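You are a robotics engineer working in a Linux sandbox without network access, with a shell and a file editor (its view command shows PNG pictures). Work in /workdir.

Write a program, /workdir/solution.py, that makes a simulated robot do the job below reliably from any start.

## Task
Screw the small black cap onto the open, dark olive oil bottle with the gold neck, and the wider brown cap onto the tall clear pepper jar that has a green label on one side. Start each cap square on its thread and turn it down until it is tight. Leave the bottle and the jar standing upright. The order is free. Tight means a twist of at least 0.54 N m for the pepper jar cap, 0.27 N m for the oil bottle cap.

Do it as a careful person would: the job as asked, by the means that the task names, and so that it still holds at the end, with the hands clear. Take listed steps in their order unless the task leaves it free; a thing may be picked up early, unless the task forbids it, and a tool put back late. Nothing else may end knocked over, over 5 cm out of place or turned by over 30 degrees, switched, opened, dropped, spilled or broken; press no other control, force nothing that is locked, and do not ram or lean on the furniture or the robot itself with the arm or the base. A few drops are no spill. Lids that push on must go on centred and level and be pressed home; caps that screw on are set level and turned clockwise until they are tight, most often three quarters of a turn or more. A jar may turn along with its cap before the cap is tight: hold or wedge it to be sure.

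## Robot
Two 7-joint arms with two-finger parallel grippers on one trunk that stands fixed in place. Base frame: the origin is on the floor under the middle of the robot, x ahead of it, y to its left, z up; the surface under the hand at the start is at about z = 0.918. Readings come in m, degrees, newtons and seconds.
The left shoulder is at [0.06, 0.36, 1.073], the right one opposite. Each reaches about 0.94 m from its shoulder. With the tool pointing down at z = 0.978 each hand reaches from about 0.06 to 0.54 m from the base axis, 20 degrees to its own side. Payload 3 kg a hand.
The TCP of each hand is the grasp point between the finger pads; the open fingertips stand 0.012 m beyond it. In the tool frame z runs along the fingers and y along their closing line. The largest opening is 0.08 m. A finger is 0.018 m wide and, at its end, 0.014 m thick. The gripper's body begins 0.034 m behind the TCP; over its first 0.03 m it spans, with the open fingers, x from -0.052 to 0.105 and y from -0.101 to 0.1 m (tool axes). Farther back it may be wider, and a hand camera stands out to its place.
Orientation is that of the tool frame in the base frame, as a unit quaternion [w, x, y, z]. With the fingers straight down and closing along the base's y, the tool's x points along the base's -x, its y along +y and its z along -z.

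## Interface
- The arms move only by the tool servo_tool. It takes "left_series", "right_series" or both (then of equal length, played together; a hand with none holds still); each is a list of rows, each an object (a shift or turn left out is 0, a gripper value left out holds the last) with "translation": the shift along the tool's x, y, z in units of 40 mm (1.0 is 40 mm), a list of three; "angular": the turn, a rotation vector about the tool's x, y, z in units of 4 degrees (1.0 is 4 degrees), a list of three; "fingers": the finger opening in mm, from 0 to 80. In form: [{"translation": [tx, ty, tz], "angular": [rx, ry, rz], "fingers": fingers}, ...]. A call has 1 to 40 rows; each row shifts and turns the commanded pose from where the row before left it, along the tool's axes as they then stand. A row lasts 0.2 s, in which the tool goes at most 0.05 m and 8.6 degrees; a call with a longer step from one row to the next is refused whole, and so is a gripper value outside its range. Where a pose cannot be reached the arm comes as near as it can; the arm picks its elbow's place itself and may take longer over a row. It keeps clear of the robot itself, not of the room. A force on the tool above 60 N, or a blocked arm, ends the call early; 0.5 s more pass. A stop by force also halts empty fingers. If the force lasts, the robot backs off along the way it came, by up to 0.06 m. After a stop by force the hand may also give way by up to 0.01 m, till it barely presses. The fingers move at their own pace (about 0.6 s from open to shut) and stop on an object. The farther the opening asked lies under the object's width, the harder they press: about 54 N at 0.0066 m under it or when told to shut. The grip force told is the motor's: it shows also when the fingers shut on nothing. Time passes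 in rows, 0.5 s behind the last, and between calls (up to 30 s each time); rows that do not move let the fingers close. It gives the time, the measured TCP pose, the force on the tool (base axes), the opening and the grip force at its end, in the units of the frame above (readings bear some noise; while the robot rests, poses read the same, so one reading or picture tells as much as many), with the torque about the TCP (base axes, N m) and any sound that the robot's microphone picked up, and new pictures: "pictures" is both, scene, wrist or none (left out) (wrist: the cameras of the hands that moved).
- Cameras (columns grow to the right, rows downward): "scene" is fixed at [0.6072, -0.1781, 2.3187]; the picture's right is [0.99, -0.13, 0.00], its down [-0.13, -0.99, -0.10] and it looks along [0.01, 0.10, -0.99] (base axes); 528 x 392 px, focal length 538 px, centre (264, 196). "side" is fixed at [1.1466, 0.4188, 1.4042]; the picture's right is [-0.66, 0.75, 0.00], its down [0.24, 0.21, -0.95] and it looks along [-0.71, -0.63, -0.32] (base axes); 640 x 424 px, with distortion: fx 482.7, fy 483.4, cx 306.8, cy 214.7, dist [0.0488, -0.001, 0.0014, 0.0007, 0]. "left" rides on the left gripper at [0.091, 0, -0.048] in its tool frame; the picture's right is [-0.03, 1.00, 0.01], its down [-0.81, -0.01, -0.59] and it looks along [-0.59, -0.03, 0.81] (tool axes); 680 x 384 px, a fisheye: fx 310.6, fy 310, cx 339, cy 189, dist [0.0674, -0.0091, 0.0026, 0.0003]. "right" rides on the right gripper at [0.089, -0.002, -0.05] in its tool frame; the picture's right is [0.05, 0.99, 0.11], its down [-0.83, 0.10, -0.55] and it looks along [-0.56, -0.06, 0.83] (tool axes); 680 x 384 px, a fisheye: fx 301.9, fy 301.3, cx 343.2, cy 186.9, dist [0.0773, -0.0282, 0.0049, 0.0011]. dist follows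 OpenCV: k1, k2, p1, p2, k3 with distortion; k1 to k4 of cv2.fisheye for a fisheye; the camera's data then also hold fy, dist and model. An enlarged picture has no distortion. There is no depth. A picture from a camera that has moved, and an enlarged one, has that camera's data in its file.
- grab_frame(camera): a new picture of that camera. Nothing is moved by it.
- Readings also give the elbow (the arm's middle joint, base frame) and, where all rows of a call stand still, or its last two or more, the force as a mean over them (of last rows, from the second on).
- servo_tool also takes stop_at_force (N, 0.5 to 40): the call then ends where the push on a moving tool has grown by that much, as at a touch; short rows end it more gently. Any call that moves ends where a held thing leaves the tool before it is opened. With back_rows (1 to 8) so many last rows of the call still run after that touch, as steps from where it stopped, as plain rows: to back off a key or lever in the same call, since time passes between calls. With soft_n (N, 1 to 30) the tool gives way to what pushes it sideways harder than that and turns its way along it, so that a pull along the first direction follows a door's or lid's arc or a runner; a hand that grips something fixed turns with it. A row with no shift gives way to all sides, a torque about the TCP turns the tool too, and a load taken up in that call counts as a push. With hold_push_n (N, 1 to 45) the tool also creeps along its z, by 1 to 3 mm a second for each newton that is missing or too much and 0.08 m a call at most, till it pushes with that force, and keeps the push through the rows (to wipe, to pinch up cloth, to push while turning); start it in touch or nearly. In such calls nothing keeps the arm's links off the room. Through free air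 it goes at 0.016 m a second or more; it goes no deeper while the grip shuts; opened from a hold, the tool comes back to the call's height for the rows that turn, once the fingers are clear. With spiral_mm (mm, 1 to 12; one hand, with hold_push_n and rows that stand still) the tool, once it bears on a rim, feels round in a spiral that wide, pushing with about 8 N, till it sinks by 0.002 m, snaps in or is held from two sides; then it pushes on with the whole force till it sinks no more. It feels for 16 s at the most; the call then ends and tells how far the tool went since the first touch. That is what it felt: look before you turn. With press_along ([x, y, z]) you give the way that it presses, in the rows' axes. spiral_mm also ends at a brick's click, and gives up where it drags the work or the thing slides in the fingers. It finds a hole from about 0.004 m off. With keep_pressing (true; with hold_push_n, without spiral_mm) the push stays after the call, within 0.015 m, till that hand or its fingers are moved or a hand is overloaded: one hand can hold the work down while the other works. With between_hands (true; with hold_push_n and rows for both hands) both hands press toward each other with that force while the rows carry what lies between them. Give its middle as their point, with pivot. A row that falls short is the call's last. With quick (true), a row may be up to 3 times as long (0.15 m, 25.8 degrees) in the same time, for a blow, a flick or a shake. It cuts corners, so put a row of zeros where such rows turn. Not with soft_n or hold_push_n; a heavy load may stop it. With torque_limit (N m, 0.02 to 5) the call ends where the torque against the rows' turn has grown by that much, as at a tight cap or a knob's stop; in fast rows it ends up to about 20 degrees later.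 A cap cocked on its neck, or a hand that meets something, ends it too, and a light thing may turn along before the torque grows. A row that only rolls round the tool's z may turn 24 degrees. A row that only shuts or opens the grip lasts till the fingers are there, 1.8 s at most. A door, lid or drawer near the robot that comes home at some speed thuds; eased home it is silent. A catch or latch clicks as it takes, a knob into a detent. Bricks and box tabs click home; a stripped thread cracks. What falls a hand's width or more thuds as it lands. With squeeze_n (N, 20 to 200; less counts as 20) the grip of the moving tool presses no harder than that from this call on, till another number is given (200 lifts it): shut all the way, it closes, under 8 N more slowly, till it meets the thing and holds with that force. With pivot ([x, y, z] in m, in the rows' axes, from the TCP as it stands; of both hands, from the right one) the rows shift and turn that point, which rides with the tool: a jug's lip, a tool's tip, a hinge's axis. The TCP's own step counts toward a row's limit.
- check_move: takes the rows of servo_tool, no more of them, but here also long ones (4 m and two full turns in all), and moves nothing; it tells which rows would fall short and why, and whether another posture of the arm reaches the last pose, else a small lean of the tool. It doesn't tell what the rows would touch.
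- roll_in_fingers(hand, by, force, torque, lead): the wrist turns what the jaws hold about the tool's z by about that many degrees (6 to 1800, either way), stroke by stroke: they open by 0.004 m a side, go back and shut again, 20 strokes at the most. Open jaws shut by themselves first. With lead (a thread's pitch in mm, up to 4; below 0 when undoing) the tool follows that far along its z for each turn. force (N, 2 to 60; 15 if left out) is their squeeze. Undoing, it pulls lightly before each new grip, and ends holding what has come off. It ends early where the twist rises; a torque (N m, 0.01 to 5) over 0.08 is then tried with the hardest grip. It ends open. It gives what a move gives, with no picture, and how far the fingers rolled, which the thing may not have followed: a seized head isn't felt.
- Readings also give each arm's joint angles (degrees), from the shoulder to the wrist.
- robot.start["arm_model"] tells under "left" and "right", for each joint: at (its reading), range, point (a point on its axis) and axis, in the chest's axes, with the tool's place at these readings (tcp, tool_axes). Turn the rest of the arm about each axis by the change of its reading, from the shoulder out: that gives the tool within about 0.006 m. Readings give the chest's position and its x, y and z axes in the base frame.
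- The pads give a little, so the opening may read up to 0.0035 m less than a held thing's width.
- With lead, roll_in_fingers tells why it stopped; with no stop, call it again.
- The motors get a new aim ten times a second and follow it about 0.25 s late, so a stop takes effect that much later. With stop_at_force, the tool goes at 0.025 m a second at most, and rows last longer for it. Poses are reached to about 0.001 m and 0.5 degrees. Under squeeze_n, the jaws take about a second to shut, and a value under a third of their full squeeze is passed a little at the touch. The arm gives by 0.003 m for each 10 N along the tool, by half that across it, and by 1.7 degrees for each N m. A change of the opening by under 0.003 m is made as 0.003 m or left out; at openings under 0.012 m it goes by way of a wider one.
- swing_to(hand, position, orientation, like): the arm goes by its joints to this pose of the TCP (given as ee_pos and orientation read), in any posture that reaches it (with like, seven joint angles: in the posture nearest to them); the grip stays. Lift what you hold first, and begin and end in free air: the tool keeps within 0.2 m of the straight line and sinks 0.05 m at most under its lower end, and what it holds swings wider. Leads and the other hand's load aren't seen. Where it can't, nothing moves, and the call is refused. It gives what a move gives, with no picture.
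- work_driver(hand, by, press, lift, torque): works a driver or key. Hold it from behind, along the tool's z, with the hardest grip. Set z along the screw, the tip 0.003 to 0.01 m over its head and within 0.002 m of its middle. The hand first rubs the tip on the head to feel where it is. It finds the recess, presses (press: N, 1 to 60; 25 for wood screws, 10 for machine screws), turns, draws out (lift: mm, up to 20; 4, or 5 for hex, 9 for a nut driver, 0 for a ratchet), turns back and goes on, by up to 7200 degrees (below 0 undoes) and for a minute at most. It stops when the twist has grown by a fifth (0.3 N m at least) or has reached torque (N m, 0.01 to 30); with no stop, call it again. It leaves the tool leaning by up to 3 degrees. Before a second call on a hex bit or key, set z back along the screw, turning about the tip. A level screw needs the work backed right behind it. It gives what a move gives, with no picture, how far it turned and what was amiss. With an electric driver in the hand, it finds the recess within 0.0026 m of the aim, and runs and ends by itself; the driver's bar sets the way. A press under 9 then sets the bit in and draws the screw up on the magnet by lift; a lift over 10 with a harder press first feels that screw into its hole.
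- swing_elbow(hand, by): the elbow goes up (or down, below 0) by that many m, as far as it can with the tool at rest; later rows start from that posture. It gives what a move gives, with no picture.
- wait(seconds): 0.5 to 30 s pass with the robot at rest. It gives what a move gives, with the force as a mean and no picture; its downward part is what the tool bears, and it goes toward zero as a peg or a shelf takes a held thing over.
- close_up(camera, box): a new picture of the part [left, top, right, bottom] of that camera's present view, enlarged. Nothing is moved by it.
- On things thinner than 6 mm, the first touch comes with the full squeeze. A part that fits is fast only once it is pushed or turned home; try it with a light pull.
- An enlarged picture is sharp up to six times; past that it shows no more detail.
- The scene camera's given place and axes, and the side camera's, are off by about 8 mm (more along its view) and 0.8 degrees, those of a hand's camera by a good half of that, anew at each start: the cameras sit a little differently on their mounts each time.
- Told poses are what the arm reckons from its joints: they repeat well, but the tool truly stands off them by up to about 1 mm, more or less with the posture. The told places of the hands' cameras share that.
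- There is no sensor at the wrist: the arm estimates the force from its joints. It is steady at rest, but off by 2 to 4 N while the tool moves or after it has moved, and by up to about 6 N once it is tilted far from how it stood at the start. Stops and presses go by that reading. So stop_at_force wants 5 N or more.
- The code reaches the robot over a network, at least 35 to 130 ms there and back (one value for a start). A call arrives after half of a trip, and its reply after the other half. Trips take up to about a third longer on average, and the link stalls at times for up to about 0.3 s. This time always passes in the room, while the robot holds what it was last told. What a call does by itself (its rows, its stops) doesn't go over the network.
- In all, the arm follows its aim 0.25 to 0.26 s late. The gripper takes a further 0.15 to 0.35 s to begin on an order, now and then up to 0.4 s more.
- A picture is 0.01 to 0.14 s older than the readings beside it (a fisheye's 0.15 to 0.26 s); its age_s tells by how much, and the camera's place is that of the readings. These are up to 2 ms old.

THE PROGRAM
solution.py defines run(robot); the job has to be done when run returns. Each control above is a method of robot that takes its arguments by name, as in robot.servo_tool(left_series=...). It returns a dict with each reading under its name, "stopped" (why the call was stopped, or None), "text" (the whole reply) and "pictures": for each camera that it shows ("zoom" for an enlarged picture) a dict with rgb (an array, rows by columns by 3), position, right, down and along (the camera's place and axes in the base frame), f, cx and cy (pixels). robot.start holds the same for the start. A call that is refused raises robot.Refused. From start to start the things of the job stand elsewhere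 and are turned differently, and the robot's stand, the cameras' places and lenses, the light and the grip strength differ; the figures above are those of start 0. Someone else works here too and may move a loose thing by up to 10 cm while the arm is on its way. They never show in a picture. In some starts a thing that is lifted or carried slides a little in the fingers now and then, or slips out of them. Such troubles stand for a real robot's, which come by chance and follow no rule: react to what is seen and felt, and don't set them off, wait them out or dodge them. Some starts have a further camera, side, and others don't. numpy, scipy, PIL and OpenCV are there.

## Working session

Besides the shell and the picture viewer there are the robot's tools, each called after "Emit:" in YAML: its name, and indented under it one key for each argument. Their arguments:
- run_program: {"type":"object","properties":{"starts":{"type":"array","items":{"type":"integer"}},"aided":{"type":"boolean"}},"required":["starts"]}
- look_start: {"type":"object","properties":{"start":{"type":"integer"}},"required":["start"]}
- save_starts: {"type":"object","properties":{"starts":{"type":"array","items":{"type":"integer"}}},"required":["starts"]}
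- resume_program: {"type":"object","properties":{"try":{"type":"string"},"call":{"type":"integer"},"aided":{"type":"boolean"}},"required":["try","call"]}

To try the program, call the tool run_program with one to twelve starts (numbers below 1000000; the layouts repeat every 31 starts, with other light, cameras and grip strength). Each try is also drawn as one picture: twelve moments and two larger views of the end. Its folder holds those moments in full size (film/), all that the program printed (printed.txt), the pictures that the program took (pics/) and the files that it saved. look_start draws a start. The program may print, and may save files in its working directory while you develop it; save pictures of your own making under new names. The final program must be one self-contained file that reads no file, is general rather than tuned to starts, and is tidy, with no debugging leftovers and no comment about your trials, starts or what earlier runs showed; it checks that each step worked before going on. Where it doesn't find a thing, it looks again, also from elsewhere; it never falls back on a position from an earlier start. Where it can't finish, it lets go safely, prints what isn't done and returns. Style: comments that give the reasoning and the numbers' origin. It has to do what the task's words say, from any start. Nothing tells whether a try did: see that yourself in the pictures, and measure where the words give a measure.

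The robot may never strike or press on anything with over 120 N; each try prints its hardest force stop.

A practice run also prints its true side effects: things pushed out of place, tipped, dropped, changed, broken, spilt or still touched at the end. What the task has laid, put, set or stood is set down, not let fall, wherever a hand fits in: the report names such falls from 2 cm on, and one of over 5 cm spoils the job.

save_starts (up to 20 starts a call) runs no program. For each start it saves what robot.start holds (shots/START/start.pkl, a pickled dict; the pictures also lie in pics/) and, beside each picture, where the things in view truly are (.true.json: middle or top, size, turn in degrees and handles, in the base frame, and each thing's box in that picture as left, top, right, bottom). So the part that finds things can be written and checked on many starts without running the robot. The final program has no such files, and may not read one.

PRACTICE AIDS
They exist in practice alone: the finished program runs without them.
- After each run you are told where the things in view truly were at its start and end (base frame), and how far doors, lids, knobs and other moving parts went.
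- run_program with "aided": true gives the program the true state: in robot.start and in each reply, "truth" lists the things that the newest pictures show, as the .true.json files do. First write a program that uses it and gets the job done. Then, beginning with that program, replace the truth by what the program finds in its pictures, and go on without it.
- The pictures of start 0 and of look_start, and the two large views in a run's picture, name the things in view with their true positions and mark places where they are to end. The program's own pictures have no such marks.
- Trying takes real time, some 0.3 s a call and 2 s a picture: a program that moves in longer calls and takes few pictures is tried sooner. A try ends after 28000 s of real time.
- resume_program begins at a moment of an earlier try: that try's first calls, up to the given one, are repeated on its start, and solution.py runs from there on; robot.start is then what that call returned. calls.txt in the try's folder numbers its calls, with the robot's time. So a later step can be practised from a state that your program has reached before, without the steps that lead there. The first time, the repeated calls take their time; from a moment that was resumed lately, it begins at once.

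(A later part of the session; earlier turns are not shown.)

```bash
cd /workdir && for s in 10 9; do sed 's/oF \[[^]]*\]//; s/oTz [^ ]* //; s/{.stop_at_force.: 6}/S6/' runs/025_start$s/log.txt | awk '/SEAT oil/{n++} n==1' | grep -E 'S6|fit oil|risen black' | head -24 | cut -c1-140; echo; done
```

```text
 811 fit risen black cap [0.7014 0.1886 1.2171] moved [ 0.2 -0.  -0.3] share 0.85 ERR [ 0.4 -0.4  1.1] yaw -60.0 tilt 0
 811 fit oil bottle 1 [0.7199 0.1881 0.9112] moved [ 0.7 -0.2  0.6] yaw -38.1 share 0.73 ERR [0.9 0.1 1.2] yaw 39.9 tilt 0
 815 fit risen black cap [0.7199 0.1877 1.1814] moved [-0.3 -0.4  0. ] share 0.67 ERR [ 0.9 -1.3  0.4] yaw -60.0 tilt 0
 815 fit oil bottle 1 [0.7199 0.1877 0.9112] moved [-0.  -0.4 -0. ] yaw -38.1 share 0.73 ERR [ 0.9 -0.3  1.2] yaw 39.9 tilt 0
 818   #201 t458 servo l 7 S6 [0.7199 0.1877 1.1787] yaw -90.0 F [0.3, -0.5, -0.2] Tz 0.22  gap 0.0299 58.4    
 819   #202 t459 servo l 1 S6 [0.7197 0.1876 1.1757] yaw -90.0 F [1.3, -0.8, -0.9] Tz 0.15  gap 0.0299 59.2    
 820   #203 t459 servo l 1 S6 [0.7206 0.1892 1.1732] yaw -90.0 F [0.5, -1.0, -0.4] Tz 0.24  gap 0.0299 59.2    
 822   #204 t461 servo l 7 S6 [0.7203 0.1887 1.17  ] yaw -90.0 F [-0.2, 0.0, 0.3] Tz 0.13  gap 0.0299 59.1   stopped in row 4 (left hand): t
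 827   #208 t464 servo l 1 S6 [0.7185 0.1875 1.1785] yaw -90.0 F [0.6, 1.3, -0.6] Tz 0.15  gap 0.0299 58.7    
 828   #209 t464 servo l 1 S6 [0.7185 0.1882 1.1768] yaw -90.0 F [-0.8, 1.6, -0.1] Tz 0.01  gap 0.0299 58.1    
 830   #210 t465 servo l 2 S6 [0.7185 0.1886 1.1723] yaw -90.0 F [0.4, 2.3, -0.1] Tz 0.08  gap 0.0299 59.0    
 832   #211 t467 servo l 6 S6 [0.7182 0.1885 1.1704] yaw -90.0 F [0.8, 2.0, -0.2] Tz 0.05  gap 0.0299 59.1   stopped in row 4 (left hand): t
 837   #215 t470 servo l 1 S6 [0.7197 0.1877 1.1786] yaw -90.0 F [0.1, 1.1, -1.9] Tz 0.14  gap 0.0299 59.0    
 838   #216 t470 servo l 1 S6 [0.7197 0.1876 1.176 ] yaw -90.0 F [-0.4, 1.3, -2.0] Tz 0.24  gap 0.0299 58.8    
 839   #217 t471 servo l 2 S6 [0.7198 0.1862 1.1727] yaw -90.0 F [0.3, 1.1, -1.3] Tz 0.21  gap 0.0299 58.9    
 841   #218 t473 servo l 7 S6 [0.7198 0.1864 1.1702] yaw -90.0 F [1.2, 1.2, -0.1] Tz 0.1  gap 0.0299 58.4   stopped in row 4 (left hand): th
 847   #222 t476 servo l 1 S6 [0.7191 0.1868 1.1792] yaw -90.2 F [-0.1, -0.9, -0.1] Tz 0.01  gap 0.0299 59.1    
 848   #223 t477 servo l 2 S6 [0.7183 0.1879 1.1762] yaw -90.2 F [0.1, -0.5, 0.1] Tz 0.1  gap 0.0299 58.7    
 850   #224 t478 servo l 2 S6 [0.7182 0.187  1.1723] yaw -89.8 F [0.7, 1.2, 0.2] Tz 0.06  gap 0.0299 58.9    
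 852   #225 t479 servo l 6 S6 [0.7178 0.186  1.1703] yaw -89.8 F [1.0, -0.4, 1.7] Tz 0.22  gap 0.0299 59.0   stopped in row 4 (left hand): t
 857   #229 t482 servo l 2 S6 [0.7214 0.1878 1.1788] yaw -89.8 F [-0.9, -0.2, -0.6] Tz 0.08  gap 0.0299 59.6    
 858   #230 t483 servo l 1 S6 [0.7216 0.1866 1.1757] yaw -90.3 F [0.4, -0.7, -1.0] Tz 0.17  gap 0.0299 59.0    
 860   #231 t484 servo l 1 S6 [0.7217 0.187  1.1739] yaw -89.8 F [0.5, 0.0, -1.8] Tz 0.17  gap 0.0299 59.1    
 862   #232 t485 servo l 7 S6 [0.7214 0.1872 1.1702] yaw -89.8 F [1.9, -0.3, 0.5] Tz 0.21  gap 0.0299 58.8   stopped in row 4 (left hand): t

 327 fit risen black cap [0.414  0.2835 1.213 ] moved [-0.2 -0.4  0. ] share 0.75 ERR [-0.  -0.5  1. ] yaw 162.0 tilt 0
 327 fit oil bottle 1 [0.3896 0.2614 0.913 ] moved [-0.6  1.1 -2.6] yaw -13.8 share 0.68 ERR [-0.4  0.4 -2. ] yaw -111.8 tilt 0
 332 fit risen black cap [0.39   0.2614 1.1833] moved [-0.2 -0.1  0. ] share 0.45 ERR [-0.  -0.6  1.3] yaw 163.0 tilt 0
 332 fit oil bottle 1 [0.3895 0.2612 0.9139] moved [-0.1 -0.2  1. ] yaw -13.8 share 0.68 ERR [-0.5  0.2 -1.1] yaw -111.8 tilt 0
 336   #60 t140 servo l 7 S6 [0.3893 0.2614 1.1825] yaw 135.0 F [1.3, 0.1, -2.2] Tz 0.09  gap 0.0296 46.5    
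 338   #61 t142 servo l 2 S6 [0.3896 0.2614 1.1782] yaw 135.0 F [0.6, 0.6, -1.2] Tz 0.04  gap 0.0296 46.0    
 339   #62 t142 servo l 1 S6 [0.3894 0.2614 1.1763] yaw 135.0 F [0.9, 0.7, -1.2] Tz -0.04  gap 0.0296 46.0    
 341   #63 t143 servo l 7 S6 [0.3897 0.2615 1.1754] yaw 135.0 F [1.7, 1.2, -2.3] Tz 0.1  gap 0.0296 46.8   stopped in row 3 (left hand): the
 347   #67 t146 servo l 1 S6 [0.3907 0.2618 1.1822] yaw 135.2 F [2.2, 0.4, -3.1] Tz 0.03  gap 0.0296 45.9    
 349   #68 t147 servo l 2 S6 [0.3903 0.2619 1.179 ] yaw 135.2 F [1.8, -0.2, -1.8] Tz 0.06  gap 0.0296 46.1    
 350   #69 t148 servo l 2 S6 [0.3906 0.2629 1.176 ] yaw 134.7 F [1.8, 0.6, -2.2] Tz 0.05  gap 0.0296 45.9    
 353   #70 t150 servo l 7 S6 [0.3913 0.263  1.1755] yaw 134.7 F [2.2, 0.9, -1.7] Tz 0.02  gap 0.0296 45.9   stopped in row 2 (left hand): th
 359   #74 t153 servo l 2 S6 [0.3882 0.2603 1.182 ] yaw 135.0 F [0.7, 1.2, -1.8] Tz 0.07  gap 0.0296 46.2    
 361   #75 t154 servo l 2 S6 [0.3886 0.2598 1.1786] yaw 135.0 F [0.5, 0.7, -2.3] Tz -0.03  gap 0.0296 45.9    
 362   #76 t155 servo l 1 S6 [0.3889 0.2601 1.1758] yaw 135.0 F [1.2, 0.2, -2.1] Tz 0.04  gap 0.0296 46.2    
 364   #77 t156 servo l 7 S6 [0.3888 0.2599 1.1753] yaw 135.0 F [1.0, 1.2, -2.6] Tz 0.02  gap 0.0296 45.2   stopped in row 3 (left hand): th
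 370   #81 t159 servo l 2 S6 [0.3895 0.2629 1.1822] yaw 135.0 F [1.4, 1.2, -2.5] Tz 0.03  gap 0.0296 46.2    
 371   #82 t160 servo l 2 S6 [0.3904 0.2631 1.179 ] yaw 135.1 F [0.6, -0.6, -1.8] Tz -0.01  gap 0.0296 46.1    
 373   #83 t161 servo l 2 S6 [0.3898 0.2628 1.1757] yaw 135.1 F [2.3, -0.2, -2.0] Tz -0.01  gap 0.0296 46.2    
 375   #84 t162 servo l 7 S6 [0.3897 0.2628 1.1755] yaw 135.1 F [0.0, -1.3, -1.9] Tz 0.07  gap 0.0296 45.9   stopped in row 3 (left hand): t
 381   #88 t165 servo l 2 S6 [0.3911 0.2617 1.1813] yaw 135.1 F [1.5, -0.3, -2.9] Tz -0.18  gap 0.0296 45.8    
 383   #89 t166 servo l 1 S6 [0.3911 0.262  1.1786] yaw 134.8 F [1.8, 1.0, -1.9] Tz -0.01  gap 0.0296 46.0    
 384   #90 t167 servo l 1 S6 [0.3917 0.2613 1.1764] yaw 134.8 F [0.9, 0.4, -1.7] Tz 0.08  gap 0.0296 46.0    
 386   #91 t168 servo l 7 S6 [0.3916 0.2612 1.1755] yaw 134.8 F [0.2, 0.4, -1.1] Tz 0.07  gap 0.0296 45.7   stopped in row 2 (left hand): th
```

```bash
cd /workdir && wc -l src/*.py && cat src/10_head.py src/20_arm.py
```

```text
   82 src/10_head.py
  124 src/20_arm.py
   73 src/30_camera.py
  303 src/35_things.py
   73 src/37_calibrate.py
  118 src/40_room.py
  318 src/50_plan.py
   95 src/60_rig.py
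  398 src/70_job.py
 1584 total
"""Screw the two loose caps onto the olive oil bottle and the pepper jar.

The hand cameras first survey the counter: that calibrates their mounts, finds the four things and
maps what stands round them.  Then, for each vessel: carry it to a spot that both arms can work
at (only if they cannot where it stands), set its cap on, hold its body with one hand while the
other turns the cap to its stop, and put it back.  Every pose is chosen from many candidates by
its clearance and its joint margins, and every thing is measured afresh before it is touched.

Lengths are in metres and angles in degrees unless a name says otherwise.
"""
import copy
import itertools
from contextlib import contextmanager, suppress

import cv2
import numpy as np
from scipy import ndimage, sparse
from scipy.interpolate import interp1d
from scipy.optimize import least_squares
from scipy.sparse.csgraph import dijkstra
from scipy.spatial import cKDTree
from scipy.spatial.distance import cdist
from scipy.spatial.transform import Rotation

HANDS = ("left", "right")
OTHER = {"left": "right", "right": "left"}
UP = np.array([0.0, 0.0, 1.0])


class Trouble(Exception):
    """A step did not work; the caller lets go, looks again and makes a new plan."""


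# ---------------------------------------------------------------------------------------------
# Small geometry.  Everything broadcasts over leading axes, so thousands of poses go at once.
# ---------------------------------------------------------------------------------------------

def dot(a, b):
    return np.einsum("...i,...i->...", a, b)


def norm(v):
    return np.sqrt(dot(v, v))


def unit(v):
    return v / (norm(v)[..., None] + 1e-12)


def vec(*parts):
    return np.stack(np.broadcast_arrays(*parts), -1).astype(float)


def wrap(angle, period=360):
    return (angle + period / 2) % period - period / 2


def heading(yaw):
    return vec(np.cos(np.radians(yaw)), np.sin(np.radians(yaw)), 0)


def bearing(v):
    return np.degrees(np.arctan2(v[..., 1], v[..., 0]))


def turned(v, axis, angle):
    c, s = np.cos(np.radians(angle))[..., None], np.sin(np.radians(angle))[..., None]
    return v * c + np.cross(axis, v) * s + axis * dot(axis, v)[..., None] * (1 - c)


def tool_axes(yaw, pitch, flip=1):
    """Tool frame with a level closing line, pointing to `yaw` and `pitch` under the horizon.

    With flip = 1 the camera is on the lower (or rear) side, with flip = -1 opposite.
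    """
    yaw, pitch, flip = np.broadcast_arrays(yaw, pitch, flip)
    y = heading(yaw + 90.0)
    z = turned(heading(yaw), y, pitch)
    y = y * flip[..., None]
    return np.stack([np.cross(y, z), y, z], -1)


# ---------------------------------------------------------------------------------------------
# The arms.  Lengths and ranges are those of robot.start["arm_model"]; the left arm is the mirror
# image of the right one.
# ---------------------------------------------------------------------------------------------

UPPER_ARM, ELBOW_OFFSET, FOREARM, WRIST_OFFSET, WRIST_TO_TCP = 0.316, 0.0825, 0.384, 0.088, 0.2071
LOW = np.array([-164.0, -99, -164, 36, -164, -33, -209])  # at 27 the elbow would be stretched
HIGH = np.array([164.0, 99, 164, 174, 164, 179, 119])
MIRROR = {"left": np.array([1.0, -1, 1]), "right": np.ones(3)}
SHOULDER = np.array([0.06, -0.36, 1.073])

# Spheres (x, y, z, radius) round the hand in tool axes, from the data sheet and side pictures.
HAND_SPHERES = np.array(
    [(0, y, -0.053, 0.023) for y in (-0.082, -0.055, -0.028, 0, 0.028, 0.055, 0.082)]  # palm
    + [(0, y, -0.082, 0.033) for y in (-0.075, -0.038, 0, 0.038, 0.075)]  # housing
    + [(-0.038, 0, -0.074, 0.021), (-0.038, 0, -0.095, 0.021)]  # box on its back
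    + [(0.091, 0, -0.056, 0.026), (0.06, 0, -0.085, 0.016)]  # camera and its stalk
    + [(0, y, -0.122, 0.036) for y in (-0.058, 0.058)]  # grip and plug on the flange
    + [(0, 0, z, 0.051) for z in (-0.135, -0.17, -0.205, -0.245)])  # last link
FINGER_SPHERES = 4  # these come first in body()
PALM_SPHERES = FINGER_SPHERES + 14  # up to here the spheres are close to what the hand holds


def links(hand, q):
    """Joint axes, elbow, wrist, TCP and tool axes for the postures q."""
    a1 = np.broadcast_to(UP, q.shape[:-1] + (3,))
    axes = [a1, heading(q[..., 0] + 90)]
    for joint in range(1, 6):
        axes.append(turned(axes[-2], axes[-1], q[..., joint]))
    _, _, a3, a4, a5, a6, z = axes
    elbow = SHOULDER + UPPER_ARM * a3 + ELBOW_OFFSET * np.cross(a4, a3)
    wrist = elbow - ELBOW_OFFSET * np.cross(a4, a5) + FOREARM * a5
    back = np.cross(a6, z)
    tcp = wrist - WRIST_OFFSET * back + WRIST_TO_TCP * z
    m = MIRROR[hand]
    x, z = turned(back, z, q[..., 6]) * m, z * m
    return np.stack(axes, -2) * m, elbow * m, wrist * m, tcp * m, np.stack([x, np.cross(z, x), z], -1)


def tool_pose(hand, q):
    return links(hand, q)[3:]


def body(hand, q, gap=0.08):
    """Centres and radii of spheres that cover fingers, hand and arm, in that order."""
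    axes, elbow, wrist, tcp, tool = links(hand, q)
    _, a2, a3, a4, a5, side, _ = np.moveaxis(axes, -2, 0)  # the forearm bows out along the sixth axis
    shoulder = SHOULDER * MIRROR[hand]
    fingers = [(0, s * (gap / 2 + y), z, r) for s in (-1, 1)
               for y, z, r in ((0.007, 0.002, 0.012), (0.016, -0.021, 0.015))]
    local = np.vstack([fingers, HAND_SPHERES])
    arm = [(wrist, 0.058), (wrist + 0.075 * side, 0.06),
           ((wrist + tcp - WRIST_TO_TCP * tool[..., 2]) / 2, 0.055)]
    arm += [(wrist - along * a5 + out * side, r) for along, out, r in
            ((0.07, 0.08, 0.05), (0.13, 0.07, 0.045), (0.19, 0.03, 0.06), (0.25, 0, 0.062), (0.31, 0, 0.065))]
    arm += [(elbow + out * a4, 0.068) for out in (-0.05, 0.05)]
    arm += [(shoulder + along * a3, 0.07) for along in (0.27, 0.19, 0.11)]
    arm += [(shoulder + out * a2, 0.07) for out in (-0.06, 0.06)]
    centres = np.concatenate([tcp[..., None, :] + local[:, :3] @ np.swapaxes(tool, -1, -2),
                              np.stack([c for c, _ in arm], -2)], -2)
    return centres, np.r_[local[:, 3], [r for _, r in arm]]


def postures(hand, tcp, tool, step=8):
    """All postures for n poses, with the last joint in steps: (index of the pose, angles).

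    The last joint's angle fixes the wrist, its distance fixes the elbow's bend, and the rest
    follows in closed form, with two branches at the wrist and two at the shoulder.
    """
    m = MIRROR[hand]
    index, q7 = (a.ravel() for a in np.meshgrid(np.arange(len(tool)), np.arange(LOW[6] + 3, HIGH[6], step)))
    z = (tool[..., 2] * m)[index]
    back = turned((tool[..., 0] * m)[index], z, -q7)
    wrist = np.broadcast_to(tcp * m, (len(tool), 3))[index] - SHOULDER - WRIST_TO_TCP * z + WRIST_OFFSET * back
    upper, fore = np.hypot(UPPER_ARM, ELBOW_OFFSET), np.hypot(FOREARM, ELBOW_OFFSET)
    near = (norm(wrist) < upper + fore) & (norm(wrist) > 0.2)
    index, q7, z, back, wrist = (a[near] for a in (index, q7, z, back, wrist))
    span, a6 = norm(wrist), np.cross(z, back)
    kinks = np.arctan2(ELBOW_OFFSET, [UPPER_ARM, FOREARM])
    q4 = np.pi - np.arccos((upper ** 2 + fore ** 2 - span ** 2) / (2 * upper * fore)) + kinks.sum()
    cone = np.arccos((fore ** 2 + span ** 2 - upper ** 2) / (2 * fore * span)) + kinks[1]
    u, v = -dot(wrist, back), dot(wrist, z)
    ratio = span * np.cos(cone) / np.hypot(u, v)
    found = []
    for wrist_branch, shoulder_branch in itertools.product((1, -1), repeat=2):
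        q6 = np.arctan2(u, v) + wrist_branch * np.arccos(np.clip(ratio, -1, 1))
        a5 = turned(z, a6, -np.degrees(q6))
        a4 = unit(np.cross(wrist, a5))
        a3 = turned(a5, a4, -np.degrees(q4))
        q1 = bearing(shoulder_branch * a3)
        a2 = heading(q1 + 90)
        rest = vec(shoulder_branch * np.arccos(np.clip(a3[:, 2], -1, 1)),
                   np.arctan2(dot(np.cross(a2, a4), a3), dot(a2, a4)), q4,
                   np.arctan2(dot(np.cross(a4, a6), a5), dot(a4, a6)), q6)
        q = np.c_[q1, wrap(np.degrees(rest)), q7]
        ok = (abs(ratio) <= 1) & (slack(q) > 0)
        found.append((index[ok], q[ok]))
    return tuple(np.concatenate(part) for part in zip(*found))


def slack(q):
    """Degrees that are left to the nearest end of a joint's range."""
    return np.minimum(q - LOW, HIGH - q).min(-1)


def follow(hand, q, tcp, tool):
    """The posture in which a short straight move from q to a pose ends, and by how much it misses.

    servo_tool moves the joints about as little as it can, so this takes least-squares steps too.
    """
    handed = MIRROR[hand][1]
    shoulder = SHOULDER * MIRROR[hand]
    for last in (False, False, False, True):
        axes, elbow, wrist, now, now_tool = links(hand, q)
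        twist = np.cross(now_tool, tool, axis=-2).sum(-1) / 2
        if last:
            return q, norm(tcp - now) + 0.1 * norm(twist)
        levers = np.stack([now - shoulder] * 3 + [now - elbow, now - wrist, now - wrist, 0 * now], -2)
        jacobian = handed * np.concatenate([np.cross(axes, levers), axes], -1)
        error = np.concatenate([tcp - now, twist], -1)[..., None]
        step = jacobian @ np.linalg.solve(np.swapaxes(jacobian, -1, -2) @ jacobian + 1e-5 * np.eye(6), error)
        q = q + np.clip(np.degrees(step[..., 0]), -20, 20)
```

```bash
cd /workdir && cat src/50_plan.py src/60_rig.py
```

```text
# ---------------------------------------------------------------------------------------------
# Planning.  A cost of 0 is a move with room to spare, about 5 one that barely goes.
# ---------------------------------------------------------------------------------------------

STAND_OFF = 0.08  # from here the whole thing is in the camera's view and the fingers are clear of it
CAP_RISE = 0.028  # caps come and go straight down and up: 18 mm of thread, and 10 mm of air
REST = np.array([-10.0, -38, 0, 102, 0, 104, -10])  # hand high and drawn back, on its own side
JOINT_WEIGHT = np.array([1, 1, 0.8, 0.8, 0.4, 0.4, 0.2])  # about how far each joint moves the hand
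LIFTS = SLIDE + np.array([0.005, 0.03, 0.055, 0.13])  # over nothing, caps, a board, food


class Options:
    """Ways for one arm to do a step, as columns of equal length."""

    def __init__(self, **columns):
        vars(self).update(columns)

    def __len__(self):
        return len(self.cost)

    def __getitem__(self, rows):
        return Options(**{name: column[rows] for name, column in vars(self).items()})

    def best(self, count, per_pose=1):
        """The cheapest that are possible; only a few for each pose, so that they differ."""
        order = np.lexsort((self.cost, self.pose))
        rank = np.arange(len(order)) - np.searchsorted(self.pose[order], self.pose[order])
        kept = self[order[(rank < per_pose) & np.isfinite(self.cost[order])]]
        return kept[np.argsort(kept.cost)[:count]]


def pinch(share):
    """The cost of having only that share of a comfortable margin; under a seventh it is no go."""
    return np.where(share > 1 / 7, 1 / np.clip(share, 1 / 7, 1) - 1, np.inf)


def apart(one, other):
    """The least gap between two bodies of spheres; the first may be a batch."""
    gaps = cdist(one[0].reshape(-1, 3), other[0]) - other[1]
    return (gaps.min(1).reshape(one[0].shape[:-1]) - one[1]).min(-1)


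def cheapest(entries):
    return min(entries, key=lambda entry: entry[0], default=(np.inf, None))


class Planner:
    def __init__(self, room):
        self.room = room

    def leeway(self, hand, q, gap, but=()):
        """The least clearance, as a share of 25 mm for the hand and of 50 mm for the arm."""
        centres, radii = body(hand, q, gap)
        over_counter = centres[..., 2] - self.room.counter + 0.005
        over_counter[..., :FINGER_SPHERES] += 0.02  # fingers have to come down to the caps
        gaps = np.minimum(self.room.distance(centres, but), over_counter) - radii
        of_hand = FINGER_SPHERES + len(HAND_SPHERES)
        upper_arm = norm(centres[..., :of_hand, None, :] - centres[..., None, [-4, -3], :]).min(-1) - 0.07
        stand = centres[..., :of_hand, 0] - 0.14  # the arms' feet reach this far forward
        own = (np.minimum(upper_arm, stand) - radii[:of_hand]).min(-1)
        return np.minimum(np.minimum(gaps[..., :of_hand].min(-1), own) / 0.025, gaps[..., of_hand:].min(-1) / 0.05)

    def trace(self, hand, q, poses, gap, but):
        """Postures along a straight-line move through the poses, and the worst cost up to each."""
        path, costs = [], []
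        for tcp, tool in poses:
            before, (q, miss) = q, follow(hand, q, tcp, tool)
            cost = pinch(self.leeway(hand, q, gap, but)) + pinch(slack(q) / 20)
            smooth = (miss < 0.001) & (abs(q - before).max(-1) < 35)  # more: it is near a singularity
            path.append(q)
            costs.append(np.where(smooth, cost, np.inf))
        return np.stack(path, 1), np.maximum.accumulate(np.stack(costs, 1), 1)

    def grasps(self, hand, things, grips, yaws, pitches, gap, rise=0.0):
        """Ways to close on things[0], each with the posture at its stand-off (entry)."""
        grip, yaw, pitch, flip = (a.ravel() for a in np.meshgrid(range(len(grips)), yaws, pitches, (1, -1)))
        height, short, width = np.array(grips, float)[grip].T
        tool = tool_axes(yaw, pitch, flip)
        offset = height[:, None] * UP - short[:, None] * heading(yaw)
        spheres = (things[0].pos + offset)[:, None] + HAND_SPHERES[:, :3] @ np.swapaxes(tool, 1, 2)
        fits = np.all([(thing.distance(spheres) > HAND_SPHERES[:, 3]).all(1) for thing in things], 0)
        fits &= (self.room.distance(spheres, things) > HAND_SPHERES[:, 3]).all(1)
        found = Options(hand=np.full(len(yaw), hand), pose=np.arange(len(yaw)), yaw=yaw, pitch=pitch, flip=flip,
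                        tool=tool, offset=offset, width=width, rise=np.full(len(yaw), rise),
                        away=rise * UP - (STAND_OFF - rise) * tool[..., 2])[fits]
        index, q = postures(hand, things[0].pos + found.offset, found.tool)
        found = found[index]
        crossing = np.maximum(links(hand, q)[2] @ (0, MIRROR[hand][1], 0) + 0.1, 0)  # of the wrist
        found.q, found.cost = q, 2 * crossing + norm((q - REST) * JOINT_WEIGHT) / 250
        found.cost = found.cost + pinch(self.leeway(hand, q, gap, things)) + pinch(slack(q) / 20)
        found = found.best(500, per_pose=4)
        tcp = things[0].pos + found.offset
        path, costs = self.trace(hand, found.q, [(tcp + share * found.away, found.tool) for share in (0.4, 1)],
                                 gap, things)
        found.entry, found.cost = path[:, -1], found.cost + costs[:, -1] / 2
        return found.best(500, per_pose=4)

    def cap_grasps(self, hand, things):
        """The fingertips (12 mm beyond the TCP, 9 mm to each side) stay 2.5 mm above the cap's lower
        edge.  Leaning grasps reach farther but hold less of the cap."""
        found = self.grasps(hand, things, [(0.016, 0, 2 * things[0].radius)], np.arange(0, 360, 15.0),
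                            (90, 80, 70, 60, 50), things[0].opening, CAP_RISE)
        found.offset[:, 2] = abs(found.tool[:, 2]) @ (0.009, 0, 0.012) + 0.0025
        found.cost = found.cost + (90 - found.pitch) / 30
        return found

    def vessel_grasps(self, hand, vessel, grips, pitches):
        yaws = vessel.yaw + np.arange(0, 360, 90) if vessel.square else np.arange(0, 360, 15.0)
        return self.grasps(hand, vessel.parts(), grips, yaws, pitches, 0.08)

    def capping(self, vessel):
        """Cost, and the pick and the seat; they lean alike, so that the cap stays level."""
        pairs = []
        for hand in HANDS:
            picks = self.cap_grasps(hand, [vessel.cap])
            with vessel.imagined(vessel.pos, vessel.yaw, capped=True):
                seats = self.cap_grasps(hand, [vessel.cap, vessel])
            total = np.where((picks.pitch * picks.flip)[:, None] == seats.pitch * seats.flip,
                             picks.cost[:, None] + seats.cost, np.inf)
            if total.size:
                pick, seat = np.unravel_index(total.argmin(), total.shape)
                pairs.append((total.min(), (picks[pick], seats[seat])))
        return cheapest(pairs)

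    def placing(self, things):
        """Cost and the pose in which the hand that has the cap things[0] brings it, level, to its pos."""
        held = things[0].grasp
        found = self.cap_grasps(held.hand, things)
        return cheapest((grasp.cost, grasp) for grasp in found[found.pitch * found.flip == held.pitch * held.flip])

    def laying(self, cap):
        """Move the held cap's pos to the nearest free spot that it can be laid at; gives the pose."""
        room = self.room
        free = np.minimum(room.bare, room.distance(room.cells, [cap]) - 0.04) > cap.radius + 0.02
        rating = np.where(free, norm(room.cells - cap.pos), np.inf)
        while rating.min() < 0.5:
            cap.pos = room.cells.reshape(-1, 3)[rating.argmin()]
            cost, grasp = self.placing([cap])
            if cost < 4:
                return grasp
            rating[norm(room.cells - cap.pos) < 0.06] = np.inf
        raise Trouble(f"no room to lay the {cap.name} down")

    def strokes(self, hand, vessel):
        """Grasps on the seated cap, each with the stroke (in steps of 20 degrees) that pays best."""
        things = [vessel.cap, vessel]
        found = self.cap_grasps(hand, things).best(300, per_pose=2)
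        turns = np.arange(20.0, 121, 20)
        poses = [(vessel.cap.pos + found.offset, tool_axes(found.yaw - turn, found.pitch, found.flip))
                 for turn in turns]
        found.path, costs = self.trace(hand, found.q, poses, vessel.cap.opening, things)
        costs = costs + 60 / turns
        found.stroke, found.cost = turns[costs.argmin(1)], found.cost + costs.min(1)
        return found.best(60)

    def tightening(self, vessel):
        """Cost, and the hold and the strokes that go together without the arms meeting."""
        pairs = []
        for hand in HANDS:
            holds = self.vessel_grasps(hand, vessel, vessel.body_grips, (5, 15, 25)).best(30)
            turns = self.strokes(OTHER[hand], vessel) if len(holds) else []
            if not len(turns):
                continue
            swept = body(OTHER[hand], np.hstack([turns.entry[:, None], turns.q[:, None], turns.path]),
                         vessel.cap.opening)
            used = np.arange(-1, turns.path.shape[1] + 1) * 20 <= turns.stroke[:, None]
            for hold in holds:
                if hold.cost + turns.cost[0] < cheapest(pairs)[0]:
                    gaps = np.where(used, apart(swept, body(hand, hold.q)), 1).min(1)
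                    total = hold.cost + turns.cost + pinch(gaps / 0.03)
                    pairs.append((total.min(), (hold, turns[total.argmin()])))
        return cheapest(pairs)

    def work(self, vessel, to_beat=np.inf):
        """The cost of what is left to do on the vessel where it stands."""
        cost = 0 if vessel.capped else self.capping(vessel)[0]
        with vessel.imagined(vessel.pos, vessel.yaw, capped=True):
            return cost if vessel.tight or cost >= to_beat else cost + self.tightening(vessel)[0]

    def lifts(self, vessel):
        """Grasps to carry the vessel by; hung from its neck it keeps itself upright."""
        found = {hand: self.vessel_grasps(hand, vessel, vessel.lifting_grips(), (90, 75, 60, 45, 30, 15, 5))
                 for hand in HANDS}
        for grasps in found.values():
            grasps.cost = grasps.cost + 2 * (grasps.offset[:, 2] < 0.16)
        return {hand: grasps.best(200, per_pose=3) for hand, grasps in found.items() if len(grasps)}

    def carrying(self, vessel, lifts, way, lift, yaws):
        """Cost, and the grasp that takes the vessel along the way and leaves it at one of those
        yaws; with none given, it turns about as the arm does."""
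        best = []
        for hand, found in lifts.items():
            swing = np.diff(bearing(way[[0, -1]] - SHOULDER * MIRROR[hand]))
            turns = wrap(np.subtract(yaws, vessel.yaw) if yaws else swing + (0, -40, 40))
            found = found[np.tile(np.arange(len(found)), len(turns))]
            found.turn = np.repeat(turns, len(found) // len(turns))
            poses = carried(found, way, lift)
            end, tool = poses[-1][0] - lift * UP, poses[-1][1]
            poses += [(end - back * tool[..., 2], tool) for back in (0, 0.4 * STAND_OFF, STAND_OFF)]
            path, costs = self.trace(hand, found.q, poses, 0.08, vessel.parts())
            found.exit, total = path[:, -1], found.cost / 2 + costs[:, -1] + abs(found.turn) / 200
            best.append((total.min(), found[total.argmin()]))
        return cheapest(best)

    def moving(self, vessel, wish, to_beat=np.inf):
        """Cost (with the work there) and the carry to one of the free cells that `wish` rates lowest."""
        room, lifts, best, work = self.room, self.lifts(vessel), (to_beat, None), {}
        free = np.minimum(room.bare + 0.01, room.distance(room.cells, vessel.parts())) > vessel.radius + 0.02
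        for lift in LIFTS if lifts else ():
            toll, way = room.ways(vessel, lift)
            rating = np.where(free & (toll < 1000), wish + toll, np.inf)
            for _ in range(8):
                cell = np.unravel_index(rating.argmin(), rating.shape)
                place = room.cells[cell]
                fixed = 4 + 30 * lift + toll[cell] / 2  # 4 for the risk of any carrying, there and back
                if rating[cell] == np.inf or fixed + 2 > best[0]:
                    break
                rating[norm(room.cells - place) < 0.07] = np.inf
                for turn in (0, -30, 30) if vessel.square else (0,):
                    if (cell, turn) not in work:
                        with vessel.imagined(place, vessel.yaw + turn, vessel.capped):
                            work[cell, turn] = self.work(vessel, best[0] - fixed - 1)
                    if fixed + work[cell, turn] < best[0]:
                        yaws = [vessel.yaw + turn] if vessel.square else None
                        cost, grasp = self.carrying(vessel, lifts, way(place), lift, yaws)
                        best = cheapest([best, (fixed + work[cell, turn] + cost, (grasp, way(place), lift))])
                if best[0] < fixed + 4:  # no other spot could be much better
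                    return best
        return best

    def fetching(self, vessel):
        """Cost of finishing the vessel, and the carry to a better spot (None: it can stay)."""
        here = self.work(vessel)
        if here < 7:
            return here, None
        # One hand has to point down there (0.72 m at most), the other sideways (0.9 m); the palms
        # need 0.15 m all round, and so does the hand that fetches the cap.
        cells = self.room.cells
        near, far = np.sort([norm((cells - SHOULDER * MIRROR[hand])[..., :2]) for hand in HANDS], 0)
        lacks = [near - 0.66, far - 0.8, 0.45 - cells[..., 0], 0.13 - norm(cells - vessel.cap.pos),
                 0.19 - self.room.distance(cells + 0.17 * UP, vessel.parts())]
        return self.moving(vessel, 20 * np.maximum(lacks, 0).sum(0), here)

    def parking(self, vessel, other):
        """Cost and the carry that takes a finished vessel well out of the other one's way."""
        cells = self.room.cells
        lacks = [0.35 - norm(cells - place) for place in (other.pos, other.cap.pos)]
        return self.moving(vessel, 20 * np.maximum(lacks, 0).sum(0))

    def returning(self, vessel):
        """Cost and the carry home.  That is the tight end, so the carry is planned from there and
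        turned round; up to 15 mm more room is taken there, which is well within the 5 cm allowed."""
        (place, yaw), now, now_yaw, best = vessel.home, vessel.pos, vessel.yaw, []
        places = place + np.vstack([(0, 0, 0), 0.015 * heading(np.arange(0, 360, 30.0))])
        gaps = self.room.distance(places + 0.03 * UP, vessel.parts()) - vessel.radius
        for place in (places[np.minimum(gaps, 0.03).argmax()], place, place + 0.02 * unit(now - place)):
            with vessel.imagined(place, yaw, vessel.capped):
                lifts = self.lifts(vessel)
                for lift in LIFTS:
                    toll, way = self.room.ways(vessel, lift)
                    fixed = 30 * lift + toll[self.room.cell(now)] / 2
                    if fixed < min(500, cheapest(best)[0]):
                        cost, grasp = self.carrying(vessel, lifts, way(now), lift, [now_yaw])
                        best.append((fixed + cost, (grasp, way(now)[::-1], lift)))
            if cheapest(best)[0] < 3:
                break
        cost, carry = cheapest(best)
        if cost < np.inf:
            grasp = carry[0]
            grasp.yaw, grasp.turn, grasp.entry = grasp.yaw + grasp.turn, -grasp.turn, grasp.exit
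            grasp.offset, grasp.away = (turned(v, UP, -grasp.turn) for v in (grasp.offset, grasp.away))
            grasp.tool = tool_axes(grasp.yaw, grasp.pitch, grasp.flip)
        return cost, carry

    def route(self, hand, start, goal, gap, other, held):
        """Postures between which the arm can swing straight (in its joints) from start to goal:
        the cheapest chain through random postures, with steps checked only when they are wanted."""
        def cost(q):
            share = np.minimum(self.leeway(hand, q, gap, held), apart(body(hand, q, gap), other) / 0.03)
            for cap in held:
                share = np.minimum(share, (self.room.distance(tool_pose(hand, q)[0], held) - cap.radius) / 0.025)
            return pinch(share) + np.maximum(2 - share, 0)

        random = np.random.default_rng(0)
        for spread in (15, 35, 25):
            mix = random.dirichlet((0.5, 0.5, 0.5), 1500) @ np.array([start, goal, REST])
            nodes = np.clip(mix + random.normal(0, spread, mix.shape) * random.random((1500, 1)), LOW + 8, HIGH - 8)
            nodes = np.vstack([start, goal, nodes[cost(nodes) < 1][:150]])
            length = cdist(nodes * JOINT_WEIGHT, nodes * JOINT_WEIGHT)
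            weights, checked = 10 + 1.6 * length, set()  # a guess, until the step is checked
            for _ in range(600):
                total, before = dijkstra(weights, indices=0, return_predecessors=True)
                if total[1] == np.inf:
                    break
                chain = [1]
                while chain[0]:
                    chain.insert(0, before[chain[0]])
                fresh = set(zip(chain, chain[1:])) - checked
                if not fresh:
                    return nodes[chain]
                for a, b in fresh:
                    between = np.linspace(nodes[a], nodes[b], 4 + int(length[a, b] / 1.2))[1:-1]
                    weights[a, b] = weights[b, a] = 10 + length[a, b] * (1 + 3 * cost(between).mean())
                    checked |= {(a, b), (b, a)}
        raise Trouble(f"no clear way for the {hand} arm")


def carried(grasp, way, lift):
    """Poses of a hand that raises what it grasps and takes it along the way, turning it evenly."""
    count = max(len(way), 2 + int(np.max(abs(grasp.turn)) / 12))
    poses = []
    for share in np.linspace(0, 1, count):
        place = interp1d(np.linspace(0, 1, len(way)), way, axis=0)(share) + lift * UP
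        poses.append((place + turned(grasp.offset, UP, share * grasp.turn),
                      tool_axes(grasp.yaw + share * grasp.turn, grasp.pitch, grasp.flip)))
    return poses


# ---------------------------------------------------------------------------------------------
# The robot
# ---------------------------------------------------------------------------------------------

class Rig:
    """The robot's controls in terms of poses in the room, with its latest readings."""

    def __init__(self, robot):
        self.robot, self.now = robot, dict(robot.start)
        self.mounts = {hand: np.zeros(6) for hand in HANDS}

    def call(self, control, **arguments):
        try:
            self.now.update(getattr(self.robot, control)(**arguments))
        except self.robot.Refused as refusal:
            raise Trouble(f"{control} was refused: {refusal}") from refusal
        return self.now["stopped"]

    def read(self, hand, name):
        return np.array(self.now[f"{hand}_{name}"], float)

    def pose(self, hand):
        return self.read(hand, "ee_pos"), Rotation.from_quat(np.roll(self.read(hand, "orientation"), -1)).as_matrix()

    def body(self, hand):
        return body(hand, self.read(hand, "joint angles"), self.read(hand, "finger_gap"))

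    def twist(self, hand, axis):
        """The torque on the hand about the upright through the point `axis`."""
        lever = self.read(hand, "ee_pos") - axis
        return (self.read(hand, "torque") + np.cross(lever, self.read(hand, "ft_force")))[2]

    def view(self, hand, arms):
        """The hand's newest picture, without the parts that those arms cover."""
        view = View(self.now["pictures"][hand], hand, self.pose(hand))
        view.remount(self.mounts[hand])
        for arm in arms:
            view.hide(*self.body(arm))
        return view

    def fresh_view(self, hand):
        self.call("wait", seconds=0.5)  # a picture is up to 0.26 s old: it must be of the arm at rest
        self.call("grab_frame", camera=hand)
        return self.view(hand, [hand])

    @staticmethod
    def rows(start, end, count):
        """servo_tool's rows (40 mm and 4 degrees a unit, in tool axes) for one straight move."""
        turn = Rotation.from_matrix(start[1].T @ end[1]).as_rotvec() / count
        return [{"translation": ((end[0] - start[0]) @ start[1] @ Rotation.from_rotvec(k * turn).as_matrix()
                                 / count / 0.04).tolist(),
                 "angular": (np.degrees(turn) / 4).tolist()} for k in range(count)]

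    def move(self, hand, *poses, step=0.015, turn=6.0, **stops):
        """Go straight through the poses, by so much a row; tells whether one of `stops` ended it."""
        rows = []
        for start, end in zip((self.pose(hand),) + poses, poses):
            angle = np.degrees(Rotation.from_matrix(start[1].T @ end[1]).magnitude())
            rows += self.rows(start, end, 1 + int(max(norm(end[0] - start[0]) / step, angle / turn)))
        for first in range(0, len(rows), 40):
            if self.call("servo_tool", **{f"{hand}_series": rows[first:first + 40]}, **stops):
                if stops:
                    return True
                raise Trouble(f"the {hand} arm was stopped: {self.now['stopped']}")
        if norm(self.pose(hand)[0] - poses[-1][0]) > 0.01:
            raise Trouble(f"the {hand} arm fell short")
        return False

    def settle(self, hand, pose):
        """A move ends up to 1 mm off; small ones after it take that out."""
        for _ in range(3):
            if norm(self.pose(hand)[0] - pose[0]) > 0.0005:
                self.move(hand, pose, step=0.005)

    def shift(self, hand, by, **options):
        tcp, tool = self.pose(hand)
        return self.move(hand, (tcp + by, tool), **options)

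    def swing(self, hand, route):
        """In legs short enough that swing_to has no need to leave the straight way in the joints."""
        for start, end in zip(route, route[1:]):
            for q in np.linspace(start, end, 2 + int(norm((end - start) * JOINT_WEIGHT) / 35))[1:]:
                tcp, tool = tool_pose(hand, q)
                if self.call("swing_to", hand=hand, position=tcp.tolist(), like=q.tolist(),
                             orientation=np.roll(Rotation.from_matrix(tool).as_quat(), 1).tolist()):
                    raise Trouble(f"the {hand} arm was stopped: {self.now['stopped']}")

    def fingers(self, hand, opening):
        self.call("servo_tool", **{f"{hand}_series": [{"fingers": 1000 * opening}]})

    def holds(self, hand, width):
        """The pads give 3.5 mm, and the jar's two widths are 4 mm either side of their mean."""
        return abs(self.read(hand, "finger_gap") - width) < 0.008 and self.read(hand, "gripper_force") > 10
```

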